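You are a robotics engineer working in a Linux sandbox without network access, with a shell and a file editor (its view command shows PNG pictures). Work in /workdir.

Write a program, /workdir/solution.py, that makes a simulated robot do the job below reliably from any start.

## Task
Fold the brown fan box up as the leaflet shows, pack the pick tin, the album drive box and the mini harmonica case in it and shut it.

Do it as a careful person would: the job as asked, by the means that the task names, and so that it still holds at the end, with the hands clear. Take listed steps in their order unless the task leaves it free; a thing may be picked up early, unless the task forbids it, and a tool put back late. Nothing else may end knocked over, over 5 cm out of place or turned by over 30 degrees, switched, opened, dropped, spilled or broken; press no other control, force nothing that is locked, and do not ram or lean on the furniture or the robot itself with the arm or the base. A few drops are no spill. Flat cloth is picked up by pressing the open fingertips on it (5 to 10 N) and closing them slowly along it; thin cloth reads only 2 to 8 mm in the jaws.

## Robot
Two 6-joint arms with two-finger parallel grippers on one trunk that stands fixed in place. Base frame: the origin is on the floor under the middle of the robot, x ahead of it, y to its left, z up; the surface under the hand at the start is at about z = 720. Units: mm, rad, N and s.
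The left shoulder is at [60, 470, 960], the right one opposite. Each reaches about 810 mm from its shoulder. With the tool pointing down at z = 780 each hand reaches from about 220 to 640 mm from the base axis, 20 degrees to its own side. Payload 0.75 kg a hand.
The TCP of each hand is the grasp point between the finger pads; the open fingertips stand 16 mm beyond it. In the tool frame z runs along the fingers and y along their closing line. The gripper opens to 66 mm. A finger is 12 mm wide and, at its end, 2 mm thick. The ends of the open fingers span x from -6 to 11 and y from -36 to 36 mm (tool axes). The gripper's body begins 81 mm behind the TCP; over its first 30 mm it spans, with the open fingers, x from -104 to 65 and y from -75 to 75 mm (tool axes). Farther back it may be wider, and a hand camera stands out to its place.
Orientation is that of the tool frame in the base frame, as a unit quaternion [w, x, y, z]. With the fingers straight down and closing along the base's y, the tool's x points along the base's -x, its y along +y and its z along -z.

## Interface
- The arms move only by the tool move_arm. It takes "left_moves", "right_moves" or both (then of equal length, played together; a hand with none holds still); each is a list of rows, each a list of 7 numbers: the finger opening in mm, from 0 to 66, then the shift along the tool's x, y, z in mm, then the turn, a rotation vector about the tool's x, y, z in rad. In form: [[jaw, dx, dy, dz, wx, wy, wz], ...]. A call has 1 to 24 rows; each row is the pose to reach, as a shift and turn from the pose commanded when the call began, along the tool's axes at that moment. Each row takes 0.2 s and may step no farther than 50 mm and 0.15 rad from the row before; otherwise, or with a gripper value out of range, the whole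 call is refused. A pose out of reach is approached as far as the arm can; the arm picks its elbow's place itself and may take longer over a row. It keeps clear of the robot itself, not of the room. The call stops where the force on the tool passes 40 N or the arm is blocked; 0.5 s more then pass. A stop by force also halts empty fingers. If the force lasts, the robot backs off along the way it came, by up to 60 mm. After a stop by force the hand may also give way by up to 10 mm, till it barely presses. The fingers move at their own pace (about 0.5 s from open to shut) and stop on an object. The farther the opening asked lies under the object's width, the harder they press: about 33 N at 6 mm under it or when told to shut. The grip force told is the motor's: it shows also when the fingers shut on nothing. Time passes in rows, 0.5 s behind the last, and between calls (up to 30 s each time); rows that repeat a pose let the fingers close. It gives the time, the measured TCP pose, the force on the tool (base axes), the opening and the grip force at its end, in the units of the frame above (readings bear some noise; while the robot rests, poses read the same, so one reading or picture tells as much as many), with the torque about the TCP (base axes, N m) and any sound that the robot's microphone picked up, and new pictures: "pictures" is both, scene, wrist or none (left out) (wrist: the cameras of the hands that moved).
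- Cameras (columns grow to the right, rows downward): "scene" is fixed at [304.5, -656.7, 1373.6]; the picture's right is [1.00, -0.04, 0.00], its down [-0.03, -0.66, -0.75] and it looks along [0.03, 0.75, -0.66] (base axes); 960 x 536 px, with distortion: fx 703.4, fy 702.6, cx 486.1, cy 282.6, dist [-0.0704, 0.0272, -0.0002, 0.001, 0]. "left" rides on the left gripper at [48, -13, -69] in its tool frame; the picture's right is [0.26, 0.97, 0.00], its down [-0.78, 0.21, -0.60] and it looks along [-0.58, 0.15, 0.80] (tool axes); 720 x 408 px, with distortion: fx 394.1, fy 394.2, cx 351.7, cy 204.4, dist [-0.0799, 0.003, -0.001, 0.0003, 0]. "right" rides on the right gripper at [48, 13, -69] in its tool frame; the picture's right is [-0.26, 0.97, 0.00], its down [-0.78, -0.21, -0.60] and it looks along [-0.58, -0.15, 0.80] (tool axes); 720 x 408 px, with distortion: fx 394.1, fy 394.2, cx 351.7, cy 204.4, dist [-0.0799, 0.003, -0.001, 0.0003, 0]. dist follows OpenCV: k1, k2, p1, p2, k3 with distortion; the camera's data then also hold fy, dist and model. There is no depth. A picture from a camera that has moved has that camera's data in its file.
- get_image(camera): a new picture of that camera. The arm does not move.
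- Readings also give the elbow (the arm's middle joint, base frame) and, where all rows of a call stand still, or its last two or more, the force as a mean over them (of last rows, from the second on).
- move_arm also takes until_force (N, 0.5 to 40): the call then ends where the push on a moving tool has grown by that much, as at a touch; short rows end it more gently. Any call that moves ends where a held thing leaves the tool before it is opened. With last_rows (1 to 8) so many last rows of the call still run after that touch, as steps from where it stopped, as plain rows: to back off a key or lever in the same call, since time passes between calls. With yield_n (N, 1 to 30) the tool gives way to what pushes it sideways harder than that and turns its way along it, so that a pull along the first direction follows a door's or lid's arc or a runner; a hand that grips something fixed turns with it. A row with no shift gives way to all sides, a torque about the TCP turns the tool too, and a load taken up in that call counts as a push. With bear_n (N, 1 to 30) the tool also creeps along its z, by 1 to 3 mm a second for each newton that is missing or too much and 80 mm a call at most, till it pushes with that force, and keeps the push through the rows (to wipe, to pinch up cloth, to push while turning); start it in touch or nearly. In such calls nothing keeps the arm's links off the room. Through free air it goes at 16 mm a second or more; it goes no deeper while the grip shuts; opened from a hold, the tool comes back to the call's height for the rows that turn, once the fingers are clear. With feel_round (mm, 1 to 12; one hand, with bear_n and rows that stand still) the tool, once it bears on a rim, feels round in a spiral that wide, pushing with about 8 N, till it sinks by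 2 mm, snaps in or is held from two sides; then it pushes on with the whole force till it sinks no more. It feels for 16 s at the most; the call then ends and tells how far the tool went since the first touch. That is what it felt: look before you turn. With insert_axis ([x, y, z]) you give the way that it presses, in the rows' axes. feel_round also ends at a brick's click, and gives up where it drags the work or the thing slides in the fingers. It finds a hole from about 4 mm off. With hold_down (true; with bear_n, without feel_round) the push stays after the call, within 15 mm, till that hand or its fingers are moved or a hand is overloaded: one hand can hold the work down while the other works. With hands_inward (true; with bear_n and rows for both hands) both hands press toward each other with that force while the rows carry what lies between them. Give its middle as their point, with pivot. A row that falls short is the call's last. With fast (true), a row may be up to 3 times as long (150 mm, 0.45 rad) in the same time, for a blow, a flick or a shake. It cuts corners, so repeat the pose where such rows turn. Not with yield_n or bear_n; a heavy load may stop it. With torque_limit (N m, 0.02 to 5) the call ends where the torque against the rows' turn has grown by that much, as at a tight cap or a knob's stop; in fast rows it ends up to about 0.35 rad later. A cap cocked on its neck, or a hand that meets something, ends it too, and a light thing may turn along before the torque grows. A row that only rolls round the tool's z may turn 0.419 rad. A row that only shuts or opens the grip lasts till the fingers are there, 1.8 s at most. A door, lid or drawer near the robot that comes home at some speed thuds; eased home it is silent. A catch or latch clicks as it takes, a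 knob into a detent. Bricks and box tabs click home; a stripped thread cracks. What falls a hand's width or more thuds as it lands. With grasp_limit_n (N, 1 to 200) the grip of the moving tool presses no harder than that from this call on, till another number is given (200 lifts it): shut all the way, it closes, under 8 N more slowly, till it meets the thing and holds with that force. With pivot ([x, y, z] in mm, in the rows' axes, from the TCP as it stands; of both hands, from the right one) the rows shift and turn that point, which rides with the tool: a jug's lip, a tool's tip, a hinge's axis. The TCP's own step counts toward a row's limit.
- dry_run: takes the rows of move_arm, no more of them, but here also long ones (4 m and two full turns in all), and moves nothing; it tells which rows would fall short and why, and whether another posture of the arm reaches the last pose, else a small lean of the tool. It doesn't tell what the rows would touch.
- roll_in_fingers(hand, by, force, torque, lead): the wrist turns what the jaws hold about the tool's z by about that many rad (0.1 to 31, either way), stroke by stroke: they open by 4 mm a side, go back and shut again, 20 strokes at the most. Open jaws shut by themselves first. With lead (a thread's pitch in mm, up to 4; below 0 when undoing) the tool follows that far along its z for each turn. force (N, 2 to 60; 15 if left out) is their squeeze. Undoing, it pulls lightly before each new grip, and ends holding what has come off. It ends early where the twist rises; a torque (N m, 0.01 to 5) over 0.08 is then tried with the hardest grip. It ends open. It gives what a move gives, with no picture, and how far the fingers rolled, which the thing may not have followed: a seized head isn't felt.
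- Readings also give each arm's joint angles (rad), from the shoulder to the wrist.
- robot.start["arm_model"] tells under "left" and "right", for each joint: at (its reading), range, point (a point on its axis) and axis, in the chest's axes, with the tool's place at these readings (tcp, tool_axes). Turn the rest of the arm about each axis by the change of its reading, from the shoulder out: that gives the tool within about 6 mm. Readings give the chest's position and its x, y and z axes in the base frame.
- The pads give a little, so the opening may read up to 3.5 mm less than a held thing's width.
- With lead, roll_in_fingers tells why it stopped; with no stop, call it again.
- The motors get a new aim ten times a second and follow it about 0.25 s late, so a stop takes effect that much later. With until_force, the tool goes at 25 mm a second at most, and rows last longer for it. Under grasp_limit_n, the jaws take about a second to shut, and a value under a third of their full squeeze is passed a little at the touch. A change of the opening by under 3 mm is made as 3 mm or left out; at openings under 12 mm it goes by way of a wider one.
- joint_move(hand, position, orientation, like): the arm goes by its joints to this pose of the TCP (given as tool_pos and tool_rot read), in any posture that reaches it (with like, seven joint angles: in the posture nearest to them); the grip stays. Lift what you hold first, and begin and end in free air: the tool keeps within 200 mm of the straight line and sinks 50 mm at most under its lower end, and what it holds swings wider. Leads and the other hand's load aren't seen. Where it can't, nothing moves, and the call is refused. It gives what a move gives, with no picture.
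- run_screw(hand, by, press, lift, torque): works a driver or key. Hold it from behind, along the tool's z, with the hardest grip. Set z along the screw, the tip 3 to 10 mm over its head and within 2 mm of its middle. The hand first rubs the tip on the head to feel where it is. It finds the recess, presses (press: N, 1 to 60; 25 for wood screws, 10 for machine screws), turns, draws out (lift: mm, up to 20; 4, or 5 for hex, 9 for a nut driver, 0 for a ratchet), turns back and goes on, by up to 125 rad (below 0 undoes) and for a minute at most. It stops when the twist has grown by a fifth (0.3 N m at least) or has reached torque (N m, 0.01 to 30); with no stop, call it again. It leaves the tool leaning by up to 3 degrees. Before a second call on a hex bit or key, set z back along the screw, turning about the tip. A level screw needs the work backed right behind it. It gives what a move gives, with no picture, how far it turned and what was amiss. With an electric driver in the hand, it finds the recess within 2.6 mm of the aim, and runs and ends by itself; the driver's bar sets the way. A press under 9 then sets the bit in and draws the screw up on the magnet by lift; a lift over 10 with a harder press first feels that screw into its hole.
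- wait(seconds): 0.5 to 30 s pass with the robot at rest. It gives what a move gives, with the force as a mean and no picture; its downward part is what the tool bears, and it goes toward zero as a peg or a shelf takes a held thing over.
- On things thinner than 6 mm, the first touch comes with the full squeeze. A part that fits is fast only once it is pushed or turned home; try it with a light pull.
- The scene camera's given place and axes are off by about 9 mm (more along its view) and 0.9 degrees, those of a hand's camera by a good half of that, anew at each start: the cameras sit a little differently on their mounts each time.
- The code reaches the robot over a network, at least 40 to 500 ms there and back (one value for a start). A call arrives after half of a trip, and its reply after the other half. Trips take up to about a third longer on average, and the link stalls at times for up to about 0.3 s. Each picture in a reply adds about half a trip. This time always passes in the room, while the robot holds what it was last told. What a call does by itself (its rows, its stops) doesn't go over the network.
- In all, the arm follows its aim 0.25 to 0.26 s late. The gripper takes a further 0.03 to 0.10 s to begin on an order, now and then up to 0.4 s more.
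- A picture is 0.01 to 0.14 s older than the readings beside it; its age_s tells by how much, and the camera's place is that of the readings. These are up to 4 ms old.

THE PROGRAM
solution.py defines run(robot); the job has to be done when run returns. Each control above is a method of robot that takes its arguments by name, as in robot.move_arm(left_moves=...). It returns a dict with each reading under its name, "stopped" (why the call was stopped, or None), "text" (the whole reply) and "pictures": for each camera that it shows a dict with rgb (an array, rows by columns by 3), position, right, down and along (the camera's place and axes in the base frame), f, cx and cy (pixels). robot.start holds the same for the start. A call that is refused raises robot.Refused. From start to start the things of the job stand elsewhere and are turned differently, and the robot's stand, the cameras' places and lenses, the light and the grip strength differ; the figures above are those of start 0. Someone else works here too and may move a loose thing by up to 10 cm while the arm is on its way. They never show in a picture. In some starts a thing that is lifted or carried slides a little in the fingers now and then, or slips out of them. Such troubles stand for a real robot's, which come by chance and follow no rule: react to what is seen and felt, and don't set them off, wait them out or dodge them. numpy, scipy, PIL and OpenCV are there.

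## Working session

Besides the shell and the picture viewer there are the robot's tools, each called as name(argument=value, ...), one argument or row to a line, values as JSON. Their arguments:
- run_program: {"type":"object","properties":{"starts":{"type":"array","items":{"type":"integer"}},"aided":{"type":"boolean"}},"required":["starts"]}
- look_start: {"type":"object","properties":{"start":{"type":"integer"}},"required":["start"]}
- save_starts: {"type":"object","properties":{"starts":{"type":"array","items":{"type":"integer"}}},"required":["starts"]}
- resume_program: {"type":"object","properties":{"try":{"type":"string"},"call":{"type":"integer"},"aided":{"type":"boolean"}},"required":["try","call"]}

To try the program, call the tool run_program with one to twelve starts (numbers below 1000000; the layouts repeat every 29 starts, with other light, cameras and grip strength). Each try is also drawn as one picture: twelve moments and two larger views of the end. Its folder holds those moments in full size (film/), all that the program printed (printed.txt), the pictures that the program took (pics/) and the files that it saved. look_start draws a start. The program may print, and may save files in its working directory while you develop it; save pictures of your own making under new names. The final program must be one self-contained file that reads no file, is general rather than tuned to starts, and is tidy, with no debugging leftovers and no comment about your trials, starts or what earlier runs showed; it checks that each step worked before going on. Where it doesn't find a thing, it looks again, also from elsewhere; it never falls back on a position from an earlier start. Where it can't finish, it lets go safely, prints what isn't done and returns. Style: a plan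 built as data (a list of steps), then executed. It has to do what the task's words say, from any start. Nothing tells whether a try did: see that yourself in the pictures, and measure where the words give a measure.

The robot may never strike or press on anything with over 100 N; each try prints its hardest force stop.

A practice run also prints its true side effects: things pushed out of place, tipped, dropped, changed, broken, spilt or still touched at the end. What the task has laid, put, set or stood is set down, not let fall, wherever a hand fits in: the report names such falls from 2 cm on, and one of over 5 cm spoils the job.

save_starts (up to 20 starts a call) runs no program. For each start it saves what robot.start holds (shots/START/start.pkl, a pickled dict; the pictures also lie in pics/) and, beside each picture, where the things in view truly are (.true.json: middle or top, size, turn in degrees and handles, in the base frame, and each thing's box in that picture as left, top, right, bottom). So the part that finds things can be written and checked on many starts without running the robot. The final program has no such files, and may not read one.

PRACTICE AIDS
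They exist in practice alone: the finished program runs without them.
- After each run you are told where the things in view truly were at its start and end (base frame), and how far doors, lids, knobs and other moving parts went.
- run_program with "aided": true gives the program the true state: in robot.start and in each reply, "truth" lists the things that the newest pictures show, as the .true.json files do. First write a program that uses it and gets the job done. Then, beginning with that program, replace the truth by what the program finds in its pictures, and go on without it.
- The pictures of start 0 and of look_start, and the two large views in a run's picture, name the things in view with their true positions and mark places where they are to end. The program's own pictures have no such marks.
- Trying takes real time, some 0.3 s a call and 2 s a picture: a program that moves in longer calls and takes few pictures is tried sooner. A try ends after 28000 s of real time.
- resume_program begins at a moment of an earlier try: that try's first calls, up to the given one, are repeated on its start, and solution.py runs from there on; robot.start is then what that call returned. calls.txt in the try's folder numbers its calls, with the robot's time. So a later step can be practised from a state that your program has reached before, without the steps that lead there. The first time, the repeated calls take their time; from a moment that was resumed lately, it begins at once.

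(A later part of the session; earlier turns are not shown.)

```bash
cd /workdir && sed -n 1,420p solution.py
```

```text
"""Folds a flat mailer box up with two arms, packs three items into it and shuts it.

The cameras keep an estimate of the box's place and folds and of how the arms truly sit. One hand holds the card
down while the other works a crease; pushes are fed forward through a model of the soft joints. PLAN lists the steps.
"""
import contextlib
import functools
import re
from collections import namedtuple

import cv2
import numpy as np
from scipy.spatial.transform import Rotation

HANDS = ("left", "right")
SIDE = {"left": -1, "right": 1}
TABLE = 720.0
EX, EY, EZ = np.eye(3)


class Failed(Exception):
    """A step could not be done."""


# ---------------------------------------------------------------- geometry

def vec(*v):
    return np.array(v, float)


def unit(v):
    return np.asarray(v, float) / np.linalg.norm(v)


def sind(a):
    return np.sin(np.radians(a))


def cosd(a):
    return np.cos(np.radians(a))


def wrapped(angle):
    return (angle + np.pi) % (2 * np.pi) - np.pi


def turn(rotvec):
    return cv2.Rodrigues(np.asarray(rotvec, float))[0]


def turn_of(R):
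    return Rotation.from_matrix(R).as_rotvec()


def rot_y(a):
    c, s = np.cos(a), np.sin(a)
    return np.array([[c, 0, s], [0, 1, 0], [-s, 0, c]])


def rot_z(a):
    c, s = np.cos(a), np.sin(a)
    return np.array([[c, -s, 0], [s, c, 0], [0, 0, 1]])


def pose(R=np.eye(3), p=(0, 0, 0)):
    T = np.eye(4)
    T[:3, :3], T[:3, 3] = R, p
    return T


def inverse(T):
    return pose(T[:3, :3].T, -T[:3, :3].T @ T[:3, 3])


def apply(T, points):
    return np.asarray(points, float) @ T[:3, :3].T + T[:3, 3]


def yaw_of(T):
    return np.arctan2(T[1, 0], T[0, 0])


def nudge(x):
    """The pose for a small turn x[:3] and shift x[3:]."""
    return pose(turn(x[:3]), x[3:6])


def about(point, axis, degrees):
    R = turn(unit(axis) * np.radians(degrees))
    return pose(R, point - R @ point)


def aim(z, y):
    """Tool axes with the fingers along z, closing as nearly along y as can be."""
    z = unit(z)
    y = unit(np.asarray(y, float) - z * (z @ y))
    return np.c_[np.cross(y, z), y, z]


def between(A, B, u):
    R = A[:3, :3] @ turn(turn_of(A[:3, :3].T @ B[:3, :3]) * u)
    return pose(R, A[:3, 3] + (B[:3, 3] - A[:3, 3]) * u)


# -------------------------------------------------------------- kinematics

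UPPER_ARM = vec(59.55, 0, 300)
FOREARM = 300.0
HAND = 199.7
REACH = 597.0
Q_LOW = vec(-3.0, -1.78, 0.06, -3.0, -1.8, -3.0)
Q_HIGH = vec(3.0, 1.2, 3.08, 3.0, 2.16, 3.0)
TIP = vec(5.5, 0, 16)


def shoulder(hand):
    return vec(60, -470 * SIDE[hand], 960)


def chain(hand, q):
    """The TCP's pose, and each joint's axis and a point on it."""
    s, S = SIDE[hand], shoulder(hand)
    R1 = rot_z(s * q[0])
    R2 = R1 @ rot_y(q[1])
    R3 = R2 @ rot_y(q[2])
    R4 = R3 @ rot_z(s * q[3])
    R = R4 @ rot_y(q[4]) @ rot_z(s * q[5])
    E = S + R2 @ UPPER_ARM
    W = E + R3[:, 2] * FOREARM
    axes = np.array([s * EZ, R1[:, 1], R1[:, 1], s * R3[:, 2], R4[:, 1], s * R[:, 2]])
    return pose(R, W + R[:, 2] * HAND), axes, np.array([S, S, E, W, W, W])


def joints_for(hand, T, reach=REACH):
    """Elbow-up joint angles for a TCP pose; None where it is out of reach."""
    s = SIDE[hand]
    d = T[:3, 3] - T[:3, 2] * HAND - shoulder(hand)
    far, upper = np.linalg.norm(d), np.linalg.norm(UPPER_ARM)
    if not 170 < far < reach:
        return None
    heading, slope = np.arctan2(d[1], d[0]), np.arccos(d[2] / far)
    a = np.arccos((upper ** 2 + far ** 2 - FOREARM ** 2) / (2 * upper * far))
    b = np.arccos((FOREARM ** 2 + far ** 2 - upper ** 2) / (2 * FOREARM * far))
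    q2 = slope - a - np.arctan2(UPPER_ARM[0], UPPER_ARM[2])
    M = (rot_z(heading) @ rot_y(slope + b)).T @ T[:3, :3]
    q = vec(s * heading, q2, slope + b - q2, s * np.arctan2(M[1, 2], M[0, 2]),
            np.arccos(np.clip(M[2, 2], -1, 1)), s * np.arctan2(M[2, 1], -M[2, 0]))
    if abs(q[3]) > 2.2 or abs(q[5]) > 2.9 and q[4] < 0.25:
        q[3:] = wrapped(q[3] + np.pi), -q[4], wrapped(q[5] + np.pi)
    return q if np.all(q > Q_LOW) and np.all(q < Q_HIGH) else None


def read_joints(reply, hand):
    return np.array(reply[hand + "_joint angles"], float)[[0, 1, 3, 4, 5, 6]]


# ----------------------------------------------------------------- the box
# Box frame: origin on the table under the middle of the floor, x to the box's right,
# y toward the lid, z up. Panels are given as they lie in the flat blank.

CARD = 2.2
FLUTES = {"side": 9.65, "front ear": 7.6, "back ear": 7.6}      # mm from dash to dash on the cut edge
BLANK_MIDDLE = vec(0, 56, 0)


def mirrored(half):
    return half + [(-x, y) for x, y in half[::-1]]


def panel_table():
    """name: (parent, point on the crease, the crease's axis, outline)."""
    table = {
        "floor": (None, None, None, mirrored([(86.5, -69), (86.5, 69)])),
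        "front": ("floor", (0, -69), -EX, mirrored([(87.2, -117), (87.2, -69)])),
        "top": ("front", (0, -117), -EX, mirrored([(83.4, -124), (83.4, -117)])),
        "inner": ("top", (0, -124), -EX, mirrored(
            [(29.5, -168.5), (31, -171.3), (63, -171.3), (64.3, -168.5), (81.2, -168.5), (83.4, -124)])),
        "back": ("floor", (0, 69), EX, mirrored([(86, 69), (86, 117)])),
        "lid": ("back", (0, 117), EX, mirrored([(82, 117), (82, 122.3), (83, 239.1), (83, 245.4)])),
        "flap": ("lid", (0, 245.4), EX, mirrored([(77.4, 245.4), (66, 285)])),
    }
    pairs = {
        "side": ("floor", (86.5, 0), -EY, [(86.5, -65.7), (134.5, -65.7), (134.5, 65.7), (86.5, 65.7)]),
        "front ear": ("side", (0, -65.7), -EX,
                      [(89.4, -124.3), (123.1, -124.3), (133, -104.3), (133, -65.7), (89.4, -65.7)]),
        "back ear": ("side", (0, 65.7), EX, [(89.4, 65.7), (133, 65.7), (133, 100.5), (123, 120), (89.4, 120)]),
        "wing": ("lid", (82, 0), -EY, [(82, 122.3), (90, 124.3), (98, 129.7), (106, 138.6), (114, 150.6),
                                       (122.5, 166.3), (122.5, 223.1), (83, 239.1)]),
    }
    for s, mark in ((1, "+"), (-1, "-")):
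        for name, (parent, (x, y), axis, outline) in pairs.items():
            table[name + mark] = (parent + mark if parent in pairs else parent, (s * x, y),
                                  axis * (1, s, 1), [(s * x, y) for x, y in outline[::s]])
    return table


PANELS = panel_table()
CREASES = [name for name in PANELS if name != "floor"]


def panel_poses(angles):
    """Where each panel is in the box frame, for the creases' angles in degrees."""
    poses = {"floor": np.eye(4)}
    for name, angle in zip(CREASES, angles):
        parent, point, axis, _ = PANELS[name]
        poses[name] = poses[parent] @ about(vec(*point, CARD / 2), axis, angle)
    return np.array(list(poses.values()))


def placed(poses, panels, points):
    """Points of the flat blank, each moved with its panel."""
    return np.einsum("nij,nj->ni", poses[panels, :3, :3], points) + poses[panels, :3, 3]


def edge_samples(step=3.0):
    """Points along the panels' outlines: panel, place and outward normal."""
    out = []
    for index, (*_, outline) in enumerate(PANELS.values()):
        corners = np.array(outline, float)
        for a, b in zip(corners, np.roll(corners, -1, 0)):
            length = np.linalg.norm(b - a)
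            d, count = (b - a) / length, int((length - 3) / step)
            out += [(index, *(a + d * u), 0, d[1], -d[0], 0) for u in 1.5 + (length - 3) * (np.arange(count) + 0.5) / max(count, 1)]
    out = np.array(out)
    return out[:, 0].astype(int), out[:, 1:4], out[:, 4:]


def face_samples(step=19.0):
    """Points spread over the panels: panel and place."""
    grid = [(x, y) for x in np.arange(-6.5, 7) * step for y in np.arange(-162, 285, step)]
    out = np.array([(index, x, y, CARD) for index, (*_, outline) in enumerate(PANELS.values()) for x, y in grid
                    if cv2.pointPolygonTest(np.array(outline, np.float32), (x, y), False) > 0])
    return out[:, 0].astype(int), out[:, 1:]


def fluted_edge(crease):
    """Points along a panel's outermost edge, where the flutes show as dark dashes; in three lines side by side."""
    corners = np.array(PANELS[crease][3])
    (x, first), (_, last) = corners[np.abs(corners[:, 0]) == np.abs(corners[:, 0]).max()]
    return np.array([[(x, y, z) for y in np.arange(min(first, last), max(first, last))] for z in (0.4, 1.6, 2.8)])


def inland(points):
    """How far inside the flat blank's outline these points lie; below zero outside it."""
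    mask = np.zeros((800, 800), np.uint8)
    for *_, outline in PANELS.values():
        cv2.fillPoly(mask, [np.round(outline).astype(np.int32) + 400], 1)
    for x in (-64, 30):
        mask[334:340, x + 400:x + 435] = 0
    columns, rows = np.moveaxis(np.clip(np.round(points[..., :2]).astype(int) + 400, 0, 799), -1, 0)
    return (cv2.distanceTransform(mask, cv2.DIST_L2, 5) - cv2.distanceTransform(1 - mask, cv2.DIST_L2, 5))[rows, columns]


EDGE_PANEL, EDGE_POINT, EDGE_NORMAL = edge_samples()
FACE_PANEL, FACE_POINT = face_samples()
SLABS = [np.array([(x, y, z) for x, y in outline for z in (0, CARD)]) for *_, outline in PANELS.values()]


# ------------------------------------------------------------------ vision

MOUNT = {"left": pose(turn([-0.5431, -0.4181, 1.2643]), [48.3, -12.9, -69.2]),
         "right": pose(turn([-0.4483, -0.5825, 1.7589]), [48.3, 12.9, -69.2])}


class Picture:
    """A picture with its lens, and the joint readings that go with it."""

    def __init__(self, reply, camera):
        data = reply["pictures"][camera]
        self.camera, self.rgb = camera, np.asarray(data["rgb"])
        self.focal = vec(data["f"], data.get("fy", data["f"]))
        self.centre = vec(data["cx"], data["cy"])
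        self.dist = np.asarray(data.get("dist", np.zeros(5)), float)
        u, _, v = np.linalg.svd(np.c_[data["right"], data["down"], data["along"]])
        self.stated = pose(u @ v, data["position"])
        self.q = read_joints(reply, camera) if camera in HANDS else None
        self.width = reply[camera + "_width"] if camera in HANDS else None
        self.smooth = balanced(cv2.GaussianBlur(self.rgb.astype(np.float32), (0, 0), 0.7))
        self.signs = is_card(self.smooth).astype(np.float32) - is_table(self.smooth)

    def project(self, points):
        """Pixels of points in the camera's frame; those far outside the view land outside the picture."""
        z = np.maximum(points[..., 2], 1e-3)
        x, y = np.clip(points[..., 0] / z, -1.5, 1.5), np.clip(points[..., 1] / z, -1.0, 1.0)
        k1, k2, p1, p2, k3 = self.dist
        r = x * x + y * y
        return np.stack([x * k + 2 * p1 * x * y + p2 * (r + 2 * x * x),
                         y * k + p1 * (r + 2 * y * y) + 2 * p2 * x * y], -1) * self.focal + self.centre

    def sample(self, uv, image=None):
        uv = uv.astype(np.float32)
        return cv2.remap(self.smooth if image is None else image, uv[..., 0], uv[..., 1], cv2.INTER_LINEAR,
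                         borderMode=cv2.BORDER_CONSTANT, borderValue=(np.nan,) * 4)

    def covered(self, poses):
        """A mask of what the panels cover, given their poses in the camera's frame."""
        mask = np.zeros(self.signs.shape, np.float32)
        for T, slab in zip(poses, SLABS):
            corners = apply(T, slab)
            uv = self.project(np.r_[corners, (corners + np.roll(corners, 2, 0)) / 2])
            cv2.fillConvexPoly(mask, cv2.convexHull(np.round(uv * 8).astype(np.int32)), 1.0, shift=3)
        return mask

    def silhouette(self, poses, wanted):
        """The wanted panels' edge samples on the box's silhouette: panels, points, pixels and outward normals."""
        R = poses[EDGE_PANEL, :3, :3]
        under, outward = placed(poses, EDGE_PANEL, EDGE_POINT), np.einsum("nij,nj->ni", R, EDGE_NORMAL)
        uv, n = self.normals(under, np.cross(outward, R[:, :, 2]), outward)
        over = self.project(under + R[:, :, 2] * CARD)
        top = (((over - uv) * n).sum(1) > 0)[:, None]
        uv = np.where(top, over, uv)
        free = (self.sample(uv[:, None] + n[:, None] * vec(2.5, 6)[:, None], self.covered(poses)) < 0.5).all(1)
        free &= wanted[EDGE_PANEL]
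        return EDGE_PANEL[free], (EDGE_POINT + top * EZ * CARD)[free], uv[free], n[free]

    def dashes(self, lines, period):
        """How strongly the flutes show along the best of these lines, whose points are 1 mm apart."""
        red = np.nan_to_num(self.sample(self.project(lines))[..., 0])
        wave = np.exp(2j * np.pi * np.arange(red.shape[1]) / period)
        level = cv2.blur(red, (round(period), 1))
        return (np.abs(((red - level) / np.maximum(level, 50)) @ wave) ** 2).max() / len(wave)

    def normals(self, points, along, outward):
        """Pixels of edge points and the edges' outward normals there; all given in the camera's frame."""
        uv = self.project(points)
        t = self.project(points + along * 0.5) - uv
        n = np.c_[t[:, 1], -t[:, 0]] / (np.linalg.norm(t, axis=1)[:, None] + 1e-9)
        return uv, n * np.sign(((self.project(points + outward * 0.5) - uv) * n).sum(1))[:, None]

    def find_edges(self, uv, n, span, score):
        """The best edge within span pixels along each normal. score rates the colour profiles:
        it is given a function that tells the colours so many pixels outside the candidate."""
        margin = 18
        s = np.arange(-2 * span - margin, 2 * span + margin + 1) * 0.5
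        profile = self.sample(uv[:, None] + n[:, None] * s[None, :, None])
        index = np.arange(margin, len(s) - margin)
        strength, valid = score(lambda px: profile[:, index + int(2 * px)])
        strength = np.nan_to_num(strength)
        rating = np.where(valid, strength, 0) * (1 - 0.3 * (s[index] / span) ** 2)
        best, rows = rating.argmax(1), np.arange(len(uv))
        found = (rating[rows, best] > 10) & (best > 0) & (best < len(index) - 1)
        best = np.clip(best, 1, len(index) - 2)
        a, b, c = (strength[rows, best + k] for k in (-1, 0, 1))
        fine = np.clip(0.5 * (a - c) / np.minimum(a - 2 * b + c, -1e-6), -1, 1)
        return found, uv + n * (s[index][best] + 0.5 * fine)[:, None]


def redness(rgb):
    return np.log((rgb[..., 0] + 4) / (rgb[..., 1] + 4))


def yellowness(rgb):
    return np.log((rgb[..., 1] + 4) / (rgb[..., 2] + 4))


def balanced(rgb):
    """A picture without its camera's colour cast, going by the green of the table."""
    green = rgb[(yellowness(rgb) - redness(rgb) > 0.18) & (redness(rgb) < -0.03) & (yellowness(rgb) > 0) & (rgb[..., 1] > 50)]
    if len(green) < 3000:
        return rgb
    table = np.median(green, 0)
    return rgb * np.exp(np.clip([-0.17 - redness(table), 0, yellowness(table) - 0.15], -0.12, 0.12)).astype(np.float32)


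def is_card(rgb):
    return (redness(rgb) > 0.08) & (rgb[..., 0] > 50) & (np.abs(yellowness(rgb) - 0.3) < 0.2)


def is_table(rgb):
    return (redness(rgb) < -0.08) & (rgb[..., 1] > 36) & (yellowness(rgb) > 0)


def is_yellow(rgb):
    return (rgb[..., 0] > 70) & (redness(rgb) > 0) & (yellowness(rgb) > 0.48)


def is_white(rgb, least):
    return (rgb.min(-1) > least) & (yellowness(rgb) < 0.17) & (np.abs(redness(rgb) - 0.02) < 0.1)


def is_blue(rgb):
    return (rgb[..., 2] > 55) & (yellowness(rgb) < -0.13) & (redness(rgb) < -0.06)


ITEMS = {"pick tin": (60, 42, 17), "album drive box": (75, 36, 18), "mini harmonica case": (80, 30, 21)}  # yellow, white, blue
Item = namedtuple("Item", "pose length width height")


def card_to_table(at):
    inside = np.any([is_card(at(-px)) for px in (2, 4, 6)], 0)
    outside = np.any([is_table(at(px)) for px in (2, 4, 6)], 0)
    return 100 * (redness(at(-1)) - redness(at(1))), inside & outside


def finger_to_card(at):
    return at(1)[..., 0] - at(-1)[..., 0], is_card(at(3)) & (at(-3)[..., 0] < 0.55 * at(3)[..., 0])


def robust_fit(residuals, x, information, centre, scale, steps=3):
    """Gauss-Newton steps on Cauchy-weighted residuals with a Gaussian prior. Gives x and its information."""
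    delta = 1e-3 / np.sqrt(np.diag(information))
    r = residuals(x)
    J = np.array([(residuals(x + d * e) - r) / d for d, e in zip(delta, np.eye(len(x)))]).T
    start, base = x, r
    for _ in range(steps * 3):
        r = base + J @ (x - start)
        w = 0.25 / (scale ** 2 + r ** 2)
        total = information + (J.T * w) @ J
        x = x - np.linalg.solve(total, J.T @ (w * r) + information @ (x - centre))
    return x, total


def finger_outline(width):
    """Points on the fingers' outlines near their tips, with the edges' directions and outward sides."""
    points, along, outward = [], [], []
    for s in (-1, 1):
        near, far = vec(10.5, s * width / 2, 16), vec(0.7, s * width / 2, 16)
        edges = [(far, near - far, EZ, np.linspace(0.15, 0.85, 12)),
                 (far, vec(-0.18, 0, -1), -EX, np.linspace(2, 26, 12)),
```

run_program(
  starts=[1012,1013,1014,1015,1016,1017,1018,1019,1020,1021,1022,1023],
)

```text
start 1012: the program ran to its end; ended at 926 s after 448 calls; force stops 0; side effects: none; picture: runs/102_start1012/film.png
truly, at the start (base frame, mm): brown fan box middle [368.0, 176.0, 722.0], turned -153.0 degrees; pick tin middle [517.0, -233.0, 732.0], turned 79.0 degrees; brown fan box inside top [369.0, 175.0, 723.0], turned -153.0 degrees; album drive box middle [444.0, -225.0, 733.0], turned 84.0 degrees; mini harmonica case middle [374.0, -217.0, 734.0], turned 88.0 degrees; merchandise tray middle [446.0, -225.0, 725.0], turned 83.0 degrees; brown fan box lid flap middle [490.0, -59.0, 722.0], turned to -0.0 degrees (shut 90.0, open 0.0); brown fan box right lid wing middle [364.0, -33.0, 722.0], turned to -0.0 degrees (shut 90.0, open 0.0); folded tour t-shirt middle [431.0, -441.0, 772.0], turned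 -90.0 degrees; brown fan box lid middle [451.0, 16.0, 722.0], turned to 0.1 degrees (shut 90.0, open 0.0); brown fan box right back ear middle [313.0, 43.0, 722.0], turned to 0.2 degrees (shut 90.0, open 0.0); brown fan box right side middle [270.0, 125.0, 722.0], turned to -0.0 degrees (shut 90.0, open 0.0); brown fan box back wall middle [411.0, 94.0, 722.0], turned to 0.2 degrees (shut 90.0, open 0.0); folded tour t-shirt middle [427.0, -439.0, 751.0], turned -89.0 degrees; folded tour t-shirt middle [427.0, -445.0, 730.0], turned -91.0 degrees; brown fan box front wall middle [325.0, 259.0, 722.0], turned to 0.2 degrees (shut 90.0, open 0.0)
truly, at the end (base frame, mm): folded tour t-shirt middle [431.0, -441.0, 772.0], turned -90.0 degrees; tour t-shirt middle [368.0, 481.0, 750.0], its own corners (two of the hem, then the upper outer ends) [[370.0, 375.0, 722.0], [348.0, 478.0, 721.0], [475.0, 482.0, 721.0], [300.0, 410.0, 721.0]], the middle of its top edge [440.0, 559.0, 725.0], 18% lying open; folded tour t-shirt middle [427.0, -439.0, 751.0], turned -89.0 degrees; folded tour t-shirt middle [427.0, -445.0, 730.0], turned -91.0 degrees; merchandise tray middle [446.0, -225.0, 725.0], turned 83.0 degrees; brown fan box wall top middle [354.0, -106.0, 770.0], turned to 87.3 degrees (shut 90.0, open 0.0); brown fan box front wall middle [354.0, -109.0, 746.0], turned to 89.5 degrees (shut 90.0, open 0.0); brown fan box inner wall middle [354.0, -103.0, 746.0], turned to 92.8 degrees (shut 90.0, open 0.0); brown fan box lid flap middle [354.0, -98.0, 751.0], turned to 86.3 degrees (shut 90.0, open 0.0)
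truly, parts that move: brown fan box lid flap turns from 90 (shut) to 0 (open) degrees: -0 at the start, -0 to 130.7 on the way, 86.3 at the end; brown fan box right lid wing turns from 90 (shut) to 0 (open) degrees: -0 at the start, -0.1 to 172 on the way, 102.8 at the end; brown fan box lid turns from 90 (shut) to 0 (open) degrees: 0.1 at the start, -0.2 to 92.3 on the way, 92.3 at the end; brown fan box right back ear turns from 90 (shut) to 0 (open) degrees: 0.2 at the start, -78.7 to 156 on the way, 89.4 at the end; brown fan box right side turns from 90 (shut) to 0 (open) degrees: -0 at the start, -0 to 160.9 on the way, 91 at the end; brown fan box back wall turns from 90 (shut) to 0 (open) degrees: 0.2 at the start, -0.8 to 90.5 on the way, 87.4 at the end; brown fan box front wall turns from 90 (shut) to 0 (open) degrees: 0.2 at the start, -0.1 to 90.6 on the way, 89.5 at the end; brown fan box inner wall turns from 90 (shut) to 0 (open) degrees: 0 at the start, 0 to 109.2 on the way, 92.8 at the end
The box is folded, packed and shut.

start 1013: the program ran to its end; ended at 740 s after 401 calls; force stops 0; side effects: none; picture: runs/102_start1013/film.png
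truly, at the start (base frame, mm): brown fan box middle [392.0, 176.0, 721.0], turned 19.0 degrees; pick tin middle [276.0, -145.0, 732.0], turned -98.0 degrees; brown fan box inside top [392.0, 177.0, 723.0], turned 19.0 degrees; album drive box middle [350.0, -150.0, 733.0], turned -94.0 degrees; mini harmonica case middle [420.0, -155.0, 734.0], turned -89.0 degrees; merchandise tray middle [348.0, -150.0, 725.0], turned -94.0 degrees; folded tour t-shirt middle [381.0, -341.0, 772.0], turned -90.0 degrees; folded tour t-shirt middle [377.0, -339.0, 751.0], turned -89.0 degrees; folded tour t-shirt middle [377.0, -345.0, 730.0], turned -91.0 degrees; brown fan box inner wall middle [440.0, 36.0, 721.0], turned to 0.0 degrees (shut 90.0, open 0.0); brown fan box left side middle [287.0, 140.0, 721.0], turned to 0.0 degrees (shut 90.0, open 0.0); brown fan box left front ear middle [318.0, 50.0, 721.0], turned to -0.0 degrees (shut 90.0, open 0.0); brown fan box wall top middle [431.0, 61.0, 721.0], turned to -0.0 degrees (shut 90.0, open 0.0); brown fan box left back ear middle [258.0, 228.0, 721.0], turned to 0.0 degrees (shut 90.0, open 0.0); brown fan box front wall middle [422.0, 87.0, 721.0], turned to -0.0 degrees (shut 90.0, open 0.0); brown fan box back wall middle [362.0, 264.0, 721.0], turned to -0.0 degrees (shut 90.0, open 0.0)
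truly, at the end (base frame, mm): brown fan box middle [356.0, -15.0, 721.0], turned 1.0 degrees; pick tin middle [400.0, -8.0, 731.0], turned -89.0 degrees; brown fan box inside top [356.0, -13.0, 723.0], turned 1.0 degrees; album drive box middle [357.0, -8.0, 732.0], turned -85.0 degrees; folded tour t-shirt middle [381.0, -341.0, 772.0], turned -90.0 degrees; tour t-shirt middle [320.0, 563.0, 757.0], its own corners (two of the hem, then the upper outer ends) [[310.0, 478.0, 722.0], [293.0, 570.0, 722.0], [421.0, 579.0, 721.0], [245.0, 505.0, 721.0]], the middle of its top edge [389.0, 650.0, 727.0], 17% lying open; merchandise tray middle [348.0, -150.0, 725.0], turned -94.0 degrees; brown fan box wall top middle [358.0, -81.0, 770.0], turned to 83.6 degrees (shut 90.0, open 0.0)
truly, parts that move: brown fan box inner wall turns from 90 (shut) to 0 (open) degrees: 0 at the start, 0 to 109.5 on the way, 95.4 at the end; brown fan box left side turns from 90 (shut) to 0 (open) degrees: 0 at the start, 0 to 160.3 on the way, 89.6 at the end; brown fan box left front ear turns from 90 (shut) to 0 (open) degrees: -0 at the start, -76.6 to 164.2 on the way, 89.6 at the end; brown fan box wall top turns from 90 (shut) to 0 (open) degrees: -0 at the start, -0.8 to 98.5 on the way, 83.6 at the end; brown fan box left back ear turns from 90 (shut) to 0 (open) degrees: 0 at the start, -76.6 to 158.6 on the way, 89.4 at the end; brown fan box front wall turns from 90 (shut) to 0 (open) degrees: -0 at the start, -0.1 to 90.5 on the way, 89.4 at the end; brown fan box back wall turns from 90 (shut) to 0 (open) degrees: -0 at the start, -0.8 to 90.5 on the way, 87.4 at the end; brown fan box lid flap turns from 90 (shut) to 0 (open) degrees: 0 at the start, 0 to 130.8 on the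 way, 87.5 at the end
The box is folded, packed and shut.

start 1014: the program ran to its end; ended at 1162 s after 632 calls; force stops 1, the hardest at 40 N; side effects: none; picture: runs/102_start1014/film.png
truly, at the start (base frame, mm): brown fan box middle [463.0, 245.0, 722.0], turned -14.0 degrees; pick tin middle [518.0, -114.0, 732.0], turned 100.0 degrees; brown fan box inside top [464.0, 246.0, 723.0], turned -14.0 degrees; album drive box middle [446.0, -133.0, 733.0], turned 105.0 degrees; mini harmonica case middle [378.0, -150.0, 734.0], turned 109.0 degrees; brown fan box left front ear middle [333.0, 179.0, 722.0], turned to -0.0 degrees (shut 90.0, open 0.0); brown fan box front wall middle [441.0, 154.0, 722.0], turned to -0.0 degrees (shut 90.0, open 0.0); brown fan box wall top middle [434.0, 128.0, 722.0], turned to 0.0 degrees (shut 90.0, open 0.0); brown fan box inner wall middle [428.0, 101.0, 722.0], turned to 0.0 degrees (shut 90.0, open 0.0); brown fan box left side middle [356.0, 271.0, 722.0], turned to -0.0 degrees (shut 90.0, open 0.0); brown fan box right front ear middle [548.0, 126.0, 722.0], turned to -0.0 degrees (shut 90.0, open 0.0); brown fan box right side middle [571.0, 218.0, 722.0], turned to -0.0 degrees (shut 90.0, open 0.0); merchandise tray middle [448.0, -132.0, 725.0], turned 104.0 degrees; brown fan box left back ear middle [378.0, 361.0, 721.0], turned to 0.0 degrees (shut 90.0, open 0.0); brown fan box back wall middle [485.0, 335.0, 721.0], turned to 0.0 degrees (shut 90.0, open 0.0); brown fan box right back ear middle [592.0, 308.0, 721.0], turned to 0.0 degrees (shut 90.0, open 0.0)
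truly, at the end (base frame, mm): brown fan box middle [356.0, 55.0, 721.0], turned -2.0 degrees; pick tin middle [402.0, 74.0, 731.0], turned 86.0 degrees; brown fan box inside top [356.0, 57.0, 723.0], turned -2.0 degrees; album drive box middle [358.0, 74.0, 732.0], turned 90.0 degrees; mini harmonica case middle [308.0, 77.0, 733.0], turned 86.0 degrees; folded tour t-shirt middle [431.0, -341.0, 772.0], turned -90.0 degrees; brown fan box lid flap middle [359.0, 131.0, 904.0], turned to -3.9 degrees (shut 90.0, open 0.0); folded tour t-shirt middle [427.0, -339.0, 751.0], turned -89.0 degrees; tour t-shirt middle [370.0, 563.0, 757.0], its own corners (two of the hem, then the upper outer ends) [[361.0, 478.0, 722.0], [343.0, 570.0, 722.0], [471.0, 579.0, 721.0], [295.0, 505.0, 721.0]], the middle of its top edge [439.0, 650.0, 727.0], 17% lying open; folded tour t-shirt middle [427.0, -345.0, 730.0], turned -91.0 degrees; brown fan box lid middle [359.0, 144.0, 822.0], turned to 49.7 degrees (shut 90.0, open 0.0); brown fan box left lid wing middle [280.0, 129.0, 821.0], turned to 102.3 degrees (shut 90.0, open 0.0); brown fan box right lid wing middle [436.0, 124.0, 821.0], turned to 102.3 degrees (shut 90.0, open 0.0); brown fan box back wall middle [359.0, 140.0, 740.0], turned to 50.1 degrees (shut 90.0, open 0.0); brown fan box left back ear middle [298.0, 124.0, 746.0], turned to 88.0 degrees (shut 90.0, open 0.0); brown fan box right back ear middle [418.0, 120.0, 745.0], turned to 87.0 degrees (shut 90.0, open 0.0)
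truly, parts that move: brown fan box left front ear turns from 90 (shut) to 0 (open) degrees: -0 at the start, -78.8 to 165.7 on the way, 89.6 at the end; brown fan box front wall turns from 90 (shut) to 0 (open) degrees: -0 at the start, -0.1 to 90.6 on the way, 89.4 at the end; brown fan box wall top turns from 90 (shut) to 0 (open) degrees: 0 at the start, -1 to 98.9 on the way, 89.2 at the end; brown fan box inner wall turns from 90 (shut) to 0 (open) degrees: 0 at the start, 0 to 108.9 on the way, 90 at the end; brown fan box left side turns from 90 (shut) to 0 (open) degrees: -0 at the start, -0 to 160.9 on the way, 89.2 at the end; brown fan box right front ear turns from 90 (shut) to 0 (open) degrees: -0 at the start, -78.2 to 160.9 on the way, 89.6 at the end; brown fan box right side turns from 90 (shut) to 0 (open) degrees: -0 at the start, -0 to 160.8 on the way, 90 at the end; brown fan box left back ear turns from 90 (shut) to 0 (open) degrees: 0 at the start, -78.8 to 159.2 on the way, 88 at the end
Could not roll it over the ears: the arm was stopped: stopped in row 2 (left hand): the force on the tool passed its limit at 40 N (the readings are from after the stop); the commanded pose is now the measured one.
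Could not shut the lid: the lid has sprung open.
Could not shut the lid: the lid has sprung open.
Could not shut the lid: the lid has sprung open.
Could not shut the lid: the lid has sprung open.
Could not press it home: the lid stands at -0 degrees.
Could not press it home: the lid stands at -0 degrees.
Could not press it home: the lid stands at -0 degrees.
Could not press it home: the lid stands at -0 degrees.
Could not press it home: the lid stands at -0 degrees.
Could not press it home: the lid stands at -0 degrees.
Not done: press it home; bring the hands clear.

start 1015: the program ran to its end; ended at 995 s after 446 calls; force stops 0; side effects: none; picture: runs/102_start1015/film.png
truly, at the start (base frame, mm): brown fan box middle [345.0, 195.0, 721.0], turned 152.0 degrees; pick tin middle [312.0, -200.0, 732.0], turned -94.0 degrees; brown fan box inside top [344.0, 193.0, 723.0], turned 152.0 degrees; album drive box middle [386.0, -200.0, 733.0], turned -90.0 degrees; mini harmonica case middle [456.0, -200.0, 734.0], turned -86.0 degrees; brown fan box back wall middle [301.0, 113.0, 721.0], turned to -0.0 degrees (shut 90.0, open 0.0); brown fan box left back ear middle [398.0, 61.0, 721.0], turned to 0.0 degrees (shut 90.0, open 0.0); merchandise tray middle [384.0, -200.0, 725.0], turned -90.0 degrees; brown fan box left side middle [443.0, 143.0, 721.0], turned to -0.0 degrees (shut 90.0, open 0.0); brown fan box lid middle [259.0, 35.0, 721.0], turned to -0.0 degrees (shut 90.0, open 0.0); brown fan box left lid wing middle [346.0, -15.0, 721.0], turned to 0.0 degrees (shut 90.0, open 0.0); brown fan box right back ear middle [204.0, 166.0, 721.0], turned to 0.0 degrees (shut 90.0, open 0.0); brown fan box right side middle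 [248.0, 247.0, 721.0], turned to 0.0 degrees (shut 90.0, open 0.0); brown fan box lid flap middle [220.0, -38.0, 721.0], turned to 0.0 degrees (shut 90.0, open 0.0); brown fan box front wall middle [389.0, 277.0, 721.0], turned to -0.0 degrees (shut 90.0, open 0.0); brown fan box right lid wing middle [170.0, 80.0, 721.0], turned to 0.0 degrees (shut 90.0, open 0.0)
truly, at the end (base frame, mm): brown fan box middle [356.0, -29.0, 721.0], turned 1.0 degrees; folded tour t-shirt middle [431.0, -391.0, 772.0], turned -90.0 degrees; tour t-shirt middle [370.0, 512.0, 757.0], its own corners (two of the hem, then the upper outer ends) [[360.0, 428.0, 722.0], [343.0, 520.0, 722.0], [471.0, 529.0, 721.0], [295.0, 455.0, 721.0]], the middle of its top edge [439.0, 600.0, 727.0], 17% lying open; folded tour t-shirt middle [427.0, -389.0, 751.0], turned -89.0 degrees; folded tour t-shirt middle [427.0, -395.0, 730.0], turned -91.0 degrees; merchandise tray middle [384.0, -200.0, 725.0], turned -90.0 degrees; brown fan box wall top middle [357.0, -95.0, 770.0], turned to 83.8 degrees (shut 90.0, open 0.0); brown fan box front wall middle [357.0, -99.0, 746.0], turned to 89.4 degrees (shut 90.0, open 0.0); brown fan box inner wall middle [357.0, -91.0, 747.0], turned to 95.3 degrees (shut 90.0, open 0.0)
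truly, parts that move: brown fan box back wall turns from 90 (shut) to 0 (open) degrees: -0 at the start, -0.9 to 90.6 on the way, 87.6 at the end; brown fan box left back ear turns from 90 (shut) to 0 (open) degrees: 0 at the start, -78.4 to 162.6 on the way, 89.4 at the end; brown fan box left side turns from 90 (shut) to 0 (open) degrees: -0 at the start, -0 to 160.8 on the way, 89.7 at the end; brown fan box lid turns from 90 (shut) to 0 (open) degrees: -0 at the start, -0.2 to 94.8 on the way, 94.8 at the end; brown fan box left lid wing turns from 90 (shut) to 0 (open) degrees: 0 at the start, -0.1 to 172 on the way, 103 at the end; brown fan box right back ear turns from 90 (shut) to 0 (open) degrees: 0 at the start, -78.3 to 155.9 on the way, 89.4 at the end; brown fan box right side turns from 90 (shut) to 0 (open) degrees: 0 at the start, 0 to 160.8 on the way, 90.3 at the end; brown fan box lid flap turns from 90 (shut) to 0 (open) degrees: 0 at the start, 0 to 130.1 on the way, 84.9 at the end
Could not shut the lid: the lid has sprung open.
The box is folded, packed and shut.

start 1016: the program ran to its end; ended at 758 s after 411 calls; force stops 0; side effects: none; picture: runs/102_start1016/film.png
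truly, at the start (base frame, mm): brown fan box middle [326.0, 45.0, 721.0], turned -152.0 degrees; pick tin middle [307.0, -354.0, 732.0], turned -93.0 degrees; brown fan box inside top [327.0, 44.0, 723.0], turned -152.0 degrees; album drive box middle [381.0, -351.0, 733.0], turned -88.0 degrees; mini harmonica case middle [451.0, -349.0, 734.0], turned -84.0 degrees; folded tour t-shirt middle [431.0, -541.0, 772.0], turned -90.0 degrees; brown fan box back wall middle [370.0, -37.0, 721.0], turned to -0.0 degrees (shut 90.0, open 0.0); folded tour t-shirt middle [427.0, -539.0, 751.0], turned -89.0 degrees; brown fan box left back ear middle [467.0, 16.0, 721.0], turned to 0.0 degrees (shut 90.0, open 0.0); brown fan box left side middle [423.0, 97.0, 721.0], turned to 0.0 degrees (shut 90.0, open 0.0); merchandise tray middle [379.0, -352.0, 725.0], turned -88.0 degrees; brown fan box right back ear middle [272.0, -89.0, 721.0], turned to 0.0 degrees (shut 90.0, open 0.0); brown fan box right side middle [228.0, -7.0, 721.0], turned to 0.0 degrees (shut 90.0, open 0.0); folded tour t-shirt middle [427.0, -545.0, 730.0], turned -91.0 degrees; brown fan box lid middle [412.0, -115.0, 721.0], turned to -0.0 degrees (shut 90.0, open 0.0); brown fan box front wall middle [282.0, 127.0, 721.0], turned to -0.0 degrees (shut 90.0, open 0.0)
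truly, at the end (base frame, mm): brown fan box middle [359.0, -94.0, 721.0], turned 2.0 degrees; tour t-shirt middle [370.0, 362.0, 757.0], its own corners (two of the hem, then the upper outer ends) [[360.0, 278.0, 722.0], [343.0, 370.0, 722.0], [471.0, 379.0, 721.0], [295.0, 305.0, 721.0]], the middle of its top edge [439.0, 450.0, 727.0], 17% lying open; folded tour t-shirt middle [431.0, -541.0, 772.0], turned -90.0 degrees; folded tour t-shirt middle [427.0, -539.0, 751.0], turned -89.0 degrees; merchandise tray middle [379.0, -352.0, 725.0], turned -88.0 degrees; folded tour t-shirt middle [427.0, -545.0, 730.0], turned -91.0 degrees; brown fan box wall top middle [362.0, -160.0, 770.0], turned to 88.8 degrees (shut 90.0, open 0.0); brown fan box front wall middle [362.0, -164.0, 746.0], turned to 89.4 degrees (shut 90.0, open 0.0); brown fan box lid flap middle [362.0, -152.0, 750.0], turned to 86.7 degrees (shut 90.0, open 0.0); brown fan box lid middle [359.0, -87.0, 770.0], turned to 92.4 degrees (shut 90.0, open 0.0); brown fan box left lid wing middle [279.0, -93.0, 752.0], turned to 95.9 degrees (shut 90.0, open 0.0)
truly, parts that move: brown fan box back wall turns from 90 (shut) to 0 (open) degrees: -0 at the start, -0.9 to 90.6 on the way, 87.4 at the end; brown fan box left back ear turns from 90 (shut) to 0 (open) degrees: 0 at the start, -78.9 to 166.3 on the way, 89.4 at the end; brown fan box left side turns from 90 (shut) to 0 (open) degrees: 0 at the start, 0 to 161 on the way, 89.7 at the end; brown fan box right back ear turns from 90 (shut) to 0 (open) degrees: 0 at the start, -78.9 to 158.6 on the way, 89.5 at the end; brown fan box right side turns from 90 (shut) to 0 (open) degrees: 0 at the start, -0.1 to 161.1 on the way, 91.3 at the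 end; brown fan box lid turns from 90 (shut) to 0 (open) degrees: -0 at the start, -0.3 to 92.4 on the way, 92.4 at the end; brown fan box front wall turns from 90 (shut) to 0 (open) degrees: -0 at the start, -0.1 to 90.5 on the way, 89.4 at the end; brown fan box lid flap turns from 90 (shut) to 0 (open) degrees: 0 at the start, 0 to 131.1 on the way, 86.7 at the end
The box is folded, packed and shut.

start 1017: the program ran to its end; ended at 830 s after 407 calls; force stops 0; side effects: none; picture: runs/102_start1017/film.png
truly, at the start (base frame, mm): brown fan box middle [401.0, 246.0, 721.0], turned 165.0 degrees; pick tin middle [342.0, -114.0, 732.0], turned -105.0 degrees; brown fan box inside top [400.0, 244.0, 723.0], turned 165.0 degrees; album drive box middle [415.0, -127.0, 733.0], turned -100.0 degrees; mini harmonica case middle [484.0, -140.0, 734.0], turned -96.0 degrees; brown fan box back wall middle [377.0, 155.0, 721.0], turned to -0.0 degrees (shut 90.0, open 0.0); merchandise tray middle [413.0, -127.0, 725.0], turned -100.0 degrees; brown fan box right side middle [294.0, 274.0, 721.0], turned to 0.0 degrees (shut 90.0, open 0.0); brown fan box lid middle [354.0, 70.0, 721.0], turned to -0.0 degrees (shut 90.0, open 0.0); brown fan box left back ear middle [483.0, 128.0, 721.0], turned to 0.0 degrees (shut 90.0, open 0.0); brown fan box lid flap middle [332.0, -10.0, 721.0], turned to 0.0 degrees (shut 90.0, open 0.0); brown fan box left side middle [508.0, 217.0, 721.0], turned to 0.0 degrees (shut 90.0, open 0.0); brown fan box right lid wing middle [257.0, 93.0, 721.0], turned to 0.0 degrees (shut 90.0, open 0.0); brown fan box front wall middle [425.0, 336.0, 721.0], turned to -0.0 degrees (shut 90.0, open 0.0); brown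 fan box left lid wing middle [450.0, 42.0, 721.0], turned to 0.0 degrees (shut 90.0, open 0.0); brown fan box right front ear middle [318.0, 366.0, 721.0], turned to -0.0 degrees (shut 90.0, open 0.0)
truly, at the end (base frame, mm): brown fan box middle [363.0, 23.0, 721.0], turned 1.0 degrees; pick tin middle [405.0, 28.0, 731.0], turned -88.0 degrees; brown fan box inside top [363.0, 25.0, 723.0], turned 1.0 degrees; folded tour t-shirt middle [431.0, -341.0, 772.0], turned -90.0 degrees; folded tour t-shirt middle [427.0, -339.0, 751.0], turned -89.0 degrees; tour t-shirt middle [370.0, 563.0, 756.0], its own corners (two of the hem, then the upper outer ends) [[360.0, 478.0, 722.0], [343.0, 570.0, 722.0], [471.0, 579.0, 721.0], [295.0, 505.0, 721.0]], the middle of its top edge [439.0, 650.0, 727.0], 17% lying open; folded tour t-shirt middle [427.0, -345.0, 730.0], turned -91.0 degrees; brown fan box back wall middle [362.0, 93.0, 746.0], turned to 87.5 degrees (shut 90.0, open 0.0); merchandise tray middle [415.0, -131.0, 725.0], turned -99.0 degrees; brown fan box left back ear middle [303.0, 88.0, 745.0], turned to 89.4 degrees (shut 90.0, open 0.0)
truly, parts that move: brown fan box back wall turns from 90 (shut) to 0 (open) degrees: -0 at the start, -1.2 to 90.5 on the way, 87.5 at the end; brown fan box right side turns from 90 (shut) to 0 (open) degrees: 0 at the start, 0 to 160.9 on the way, 90 at the end; brown fan box lid turns from 90 (shut) to 0 (open) degrees: -0 at the start, -0.3 to 93.2 on the way, 93.2 at the end; brown fan box left back ear turns from 90 (shut) to 0 (open) degrees: 0 at the start, -78.9 to 159.3 on the way, 89.4 at the end; brown fan box lid flap turns from 90 (shut) to 0 (open) degrees: 0 at the start, 0 to 131.3 on the way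, 86.3 at the end; brown fan box left side turns from 90 (shut) to 0 (open) degrees: 0 at the start, -0.1 to 161.2 on the way, 90.1 at the end; brown fan box right lid wing turns from 90 (shut) to 0 (open) degrees: 0 at the start, 0 to 172 on the way, 102.8 at the end; brown fan box front wall turns from 90 (shut) to 0 (open) degrees: -0 at the start, -0.2 to 90.5 on the way, 89.4 at the end
The box is folded, packed and shut.

start 1018: the program ran to its end; ended at 807 s after 429 calls; force stops 0; side effects: none; picture: runs/102_start1018/film.png
truly, at the start (base frame, mm): brown fan box middle [376.0, 259.0, 721.0], turned -165.0 degrees; pick tin middle [326.0, -153.0, 732.0], turned -94.0 degrees; brown fan box inside top [377.0, 257.0, 723.0], turned -165.0 degrees; album drive box middle [400.0, -153.0, 733.0], turned -90.0 degrees; mini harmonica case middle [470.0, -153.0, 734.0], turned -86.0 degrees; brown fan box right lid wing middle [329.0, 55.0, 721.0], turned to 0.0 degrees (shut 90.0, open 0.0); merchandise tray middle [398.0, -153.0, 725.0], turned -90.0 degrees; brown fan box lid flap middle [446.0, 4.0, 721.0], turned to 0.0 degrees (shut 90.0, open 0.0); brown fan box right back ear middle [294.0, 140.0, 721.0], turned to 0.0 degrees (shut 90.0, open 0.0); brown fan box lid middle [424.0, 84.0, 721.0], turned to 0.0 degrees (shut 90.0, open 0.0); brown fan box back wall middle [401.0, 169.0, 721.0], turned to -0.0 degrees (shut 90.0, open 0.0); brown fan box left side middle [483.0, 288.0, 721.0], turned to 0.0 degrees (shut 90.0, open 0.0); brown fan box front wall middle [352.0, 349.0, 721.0], turned to -0.0 degrees (shut 90.0, open 0.0); brown fan box right side middle [270.0, 230.0, 721.0], turned to 0.0 degrees (shut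 90.0, open 0.0); brown fan box left back ear middle [507.0, 199.0, 721.0], turned to 0.0 degrees (shut 90.0, open 0.0); brown fan box wall top middle [345.0, 375.0, 721.0], turned to -0.0 degrees (shut 90.0, open 0.0)
truly, at the end (base frame, mm): brown fan box middle [356.0, -21.0, 721.0], turned 1.0 degrees; pick tin middle [401.0, -14.0, 731.0], turned -87.0 degrees; brown fan box inside top [356.0, -19.0, 723.0], turned 1.0 degrees; album drive box middle [359.0, -11.0, 732.0], turned -86.0 degrees; folded tour t-shirt middle [431.0, -341.0, 772.0], turned -90.0 degrees; tour t-shirt middle [370.0, 562.0, 757.0], its own corners (two of the hem, then the upper outer ends) [[360.0, 478.0, 722.0], [343.0, 570.0, 722.0], [471.0, 579.0, 721.0], [295.0, 505.0, 721.0]], the middle of its top edge [439.0, 650.0, 727.0], 17% lying open; folded tour t-shirt middle [427.0, -345.0, 730.0], turned -91.0 degrees; merchandise tray middle [398.0, -154.0, 725.0], turned -90.0 degrees; brown fan box wall top middle [358.0, -87.0, 770.0], turned to 86.7 degrees (shut 90.0, open 0.0); brown fan box front wall middle [358.0, -90.0, 746.0], turned to 89.4 degrees (shut 90.0, open 0.0)
truly, parts that move: brown fan box right lid wing turns from 90 (shut) to 0 (open) degrees: 0 at the start, -0.1 to 172 on the way, 102.8 at the end; brown fan box lid flap turns from 90 (shut) to 0 (open) degrees: 0 at the start, 0 to 125.2 on the way, 86.6 at the end; brown fan box right back ear turns from 90 (shut) to 0 (open) degrees: 0 at the start, -78.7 to 154.3 on the way, 89.5 at the end; brown fan box lid turns from 90 (shut) to 0 (open) degrees: 0 at the start, -0.4 to 93.1 on the way, 93.1 at the end; brown fan box back wall turns from 90 (shut) to 0 (open) degrees: -0 at the start, -0.9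 to 90.5 on the way, 87.5 at the end; brown fan box left side turns from 90 (shut) to 0 (open) degrees: 0 at the start, 0 to 160.8 on the way, 91.2 at the end; brown fan box front wall turns from 90 (shut) to 0 (open) degrees: -0 at the start, -0.1 to 90.5 on the way, 89.4 at the end; brown fan box right side turns from 90 (shut) to 0 (open) degrees: 0 at the start, 0 to 160.9 on the way, 90.6 at the end
The box is folded, packed and shut.

start 1019: the program ran to its end; ended at 847 s after 401 calls; force stops 0; side effects: none; picture: runs/102_start1019/film.png
truly, at the start (base frame, mm): brown fan box middle [403.0, 120.0, 721.0], turned -162.0 degrees; pick tin middle [326.0, -253.0, 732.0], turned -94.0 degrees; brown fan box inside top [404.0, 118.0, 723.0], turned -162.0 degrees; album drive box middle [400.0, -253.0, 733.0], turned -90.0 degrees; mini harmonica case middle [470.0, -253.0, 734.0], turned -86.0 degrees; brown fan box right side middle [298.0, 86.0, 721.0], turned to 0.0 degrees (shut 90.0, open 0.0); brown fan box right back ear middle [326.0, -2.0, 721.0], turned to 0.0 degrees (shut 90.0, open 0.0); brown fan box back wall middle [432.0, 31.0, 721.0], turned to -0.0 degrees (shut 90.0, open 0.0); brown fan box right lid wing middle [364.0, -86.0, 721.0], turned to 0.0 degrees (shut 90.0, open 0.0); brown fan box right front ear middle [269.0, 177.0, 721.0], turned to -0.0 degrees (shut 90.0, open 0.0); brown fan box front wall middle [375.0, 209.0, 721.0], turned to -0.0 degrees (shut 90.0, open 0.0); brown fan box lid middle [458.0, -53.0, 721.0], turned to -0.0 degrees (shut 90.0, open 0.0); merchandise tray middle [398.0, -253.0, 725.0], turned -90.0 degrees; brown fan box wall top middle [367.0, 235.0, 721.0], turned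 to -0.0 degrees (shut 90.0, open 0.0); brown fan box left side middle [509.0, 153.0, 721.0], turned to 0.0 degrees (shut 90.0, open 0.0); brown fan box left back ear middle [537.0, 65.0, 721.0], turned to 0.0 degrees (shut 90.0, open 0.0)
truly, at the end (base frame, mm): brown fan box middle [357.0, -51.0, 721.0], turned 2.0 degrees; folded tour t-shirt middle [431.0, -441.0, 772.0], turned -90.0 degrees; tour t-shirt middle [370.0, 462.0, 757.0], its own corners (two of the hem, then the upper outer ends) [[360.0, 378.0, 722.0], [343.0, 470.0, 722.0], [471.0, 479.0, 721.0], [295.0, 405.0, 721.0]], the middle of its top edge [439.0, 550.0, 727.0], 17% lying open; folded tour t-shirt middle [427.0, -439.0, 751.0], turned -89.0 degrees; merchandise tray middle [398.0, -253.0, 725.0], turned -90.0 degrees; brown fan box wall top middle [360.0, -117.0, 770.0], turned to 89.0 degrees (shut 90.0, open 0.0); brown fan box front wall middle [360.0, -121.0, 746.0], turned to 89.4 degrees (shut 90.0, open 0.0); brown fan box lid flap middle [359.0, -109.0, 750.0], turned to 86.6 degrees (shut 90.0, open 0.0)
truly, parts that move: brown fan box right side turns from 90 (shut) to 0 (open) degrees: 0 at the start, 0 to 160.9 on the way, 91.3 at the end; brown fan box right back ear turns from 90 (shut) to 0 (open) degrees: 0 at the start, -78.7 to 155.5 on the way, 89.5 at the end; brown fan box back wall turns from 90 (shut) to 0 (open) degrees: -0 at the start, -1.6 to 90.5 on the way, 87.4 at the end; brown fan box right lid wing turns from 90 (shut) to 0 (open) degrees: 0 at the start, -0.1 to 172 on the way, 103.1 at the end; brown fan box right front ear turns from 90 (shut) to 0 (open) degrees: -0 at the start, -78.7 to 160.1 on the way, 89.6 at the end; brown fan box front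 wall turns from 90 (shut) to 0 (open) degrees: -0 at the start, -0.1 to 90.5 on the way, 89.4 at the end; brown fan box lid turns from 90 (shut) to 0 (open) degrees: -0 at the start, -0.2 to 92.5 on the way, 92.5 at the end; brown fan box wall top turns from 90 (shut) to 0 (open) degrees: -0 at the start, -1 to 98.5 on the way, 89 at the end
The box is folded, packed and shut.

start 1020: the program ran to its end; ended at 954 s after 482 calls; force stops 0; side effects: none; picture: runs/102_start1020/film.png
truly, at the start (base frame, mm): brown fan box middle [312.0, 173.0, 721.0], turned -149.0 degrees; pick tin middle [433.0, -182.0, 732.0], turned -90.0 degrees; brown fan box inside top [313.0, 172.0, 723.0], turned -149.0 degrees; album drive box middle [506.0, -176.0, 733.0], turned -85.0 degrees; mini harmonica case middle [576.0, -170.0, 734.0], turned -81.0 degrees; folded tour t-shirt middle [431.0, -391.0, 772.0], turned -90.0 degrees; folded tour t-shirt middle [427.0, -389.0, 751.0], turned -89.0 degrees; brown fan box right back ear middle [265.0, 37.0, 721.0], turned to 0.0 degrees (shut 90.0, open 0.0); merchandise tray middle [504.0, -176.0, 725.0], turned -85.0 degrees; brown fan box back wall middle [360.0, 93.0, 721.0], turned to -0.0 degrees (shut 90.0, open 0.0); folded tour t-shirt middle [427.0, -395.0, 730.0], turned -91.0 degrees; brown fan box lid flap middle [448.0, -54.0, 721.0], turned to 0.0 degrees (shut 90.0, open 0.0); brown fan box right lid wing middle [320.0, -36.0, 721.0], turned to 0.0 degrees (shut 90.0, open 0.0); brown fan box lid middle [405.0, 17.0, 721.0], turned to -0.0 degrees (shut 90.0, open 0.0); brown fan box front wall middle [265.0, 254.0, 721.0], turned to -0.0 degrees (shut 90.0, open 0.0); brown fan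 box wall top middle [251.0, 277.0, 721.0], turned to -0.0 degrees (shut 90.0, open 0.0)
truly, at the end (base frame, mm): folded tour t-shirt middle [431.0, -391.0, 772.0], turned -90.0 degrees; tour t-shirt middle [370.0, 513.0, 757.0], its own corners (two of the hem, then the upper outer ends) [[360.0, 428.0, 722.0], [343.0, 520.0, 722.0], [471.0, 529.0, 721.0], [295.0, 455.0, 721.0]], the middle of its top edge [439.0, 600.0, 727.0], 17% lying open; folded tour t-shirt middle [427.0, -389.0, 751.0], turned -89.0 degrees; folded tour t-shirt middle [427.0, -395.0, 730.0], turned -91.0 degrees; brown fan box wall top middle [359.0, -97.0, 770.0], turned to 85.6 degrees (shut 90.0, open 0.0); merchandise tray middle [504.0, -176.0, 725.0], turned -85.0 degrees; brown fan box front wall middle [359.0, -101.0, 746.0], turned to 89.5 degrees (shut 90.0, open 0.0); brown fan box inner wall middle [359.0, -94.0, 746.0], turned to 94.3 degrees (shut 90.0, open 0.0); brown fan box lid flap middle [358.0, -89.0, 751.0], turned to 86.5 degrees (shut 90.0, open 0.0)
truly, parts that move: brown fan box right back ear turns from 90 (shut) to 0 (open) degrees: 0 at the start, -78.4 to 152.5 on the way, 89.4 at the end; brown fan box back wall turns from 90 (shut) to 0 (open) degrees: -0 at the start, -1 to 90.5 on the way, 87.4 at the end; brown fan box lid flap turns from 90 (shut) to 0 (open) degrees: 0 at the start, 0 to 130 on the way, 86.5 at the end; brown fan box right lid wing turns from 90 (shut) to 0 (open) degrees: 0 at the start, -0.1 to 172 on the way, 102.8 at the end; brown fan box lid turns from 90 (shut) to 0 (open) degrees: -0 at the start, -0.3 to 92.3 on the way, 92.3 at the end; brown fan box front wall turns from 90 (shut) to 0 (open) degrees: -0 at the start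, -1.2 to 90.5 on the way, 89.5 at the end; brown fan box wall top turns from 90 (shut) to 0 (open) degrees: -0 at the start, -0.9 to 98.3 on the way, 85.6 at the end; brown fan box left front ear turns from 90 (shut) to 0 (open) degrees: -0 at the start, -77.3 to 162.6 on the way, 89.6 at the end
The box is folded, packed and shut.

start 1021: the program ran to its end; ended at 782 s after 398 calls; force stops 0; side effects: none; picture: runs/102_start1021/film.png
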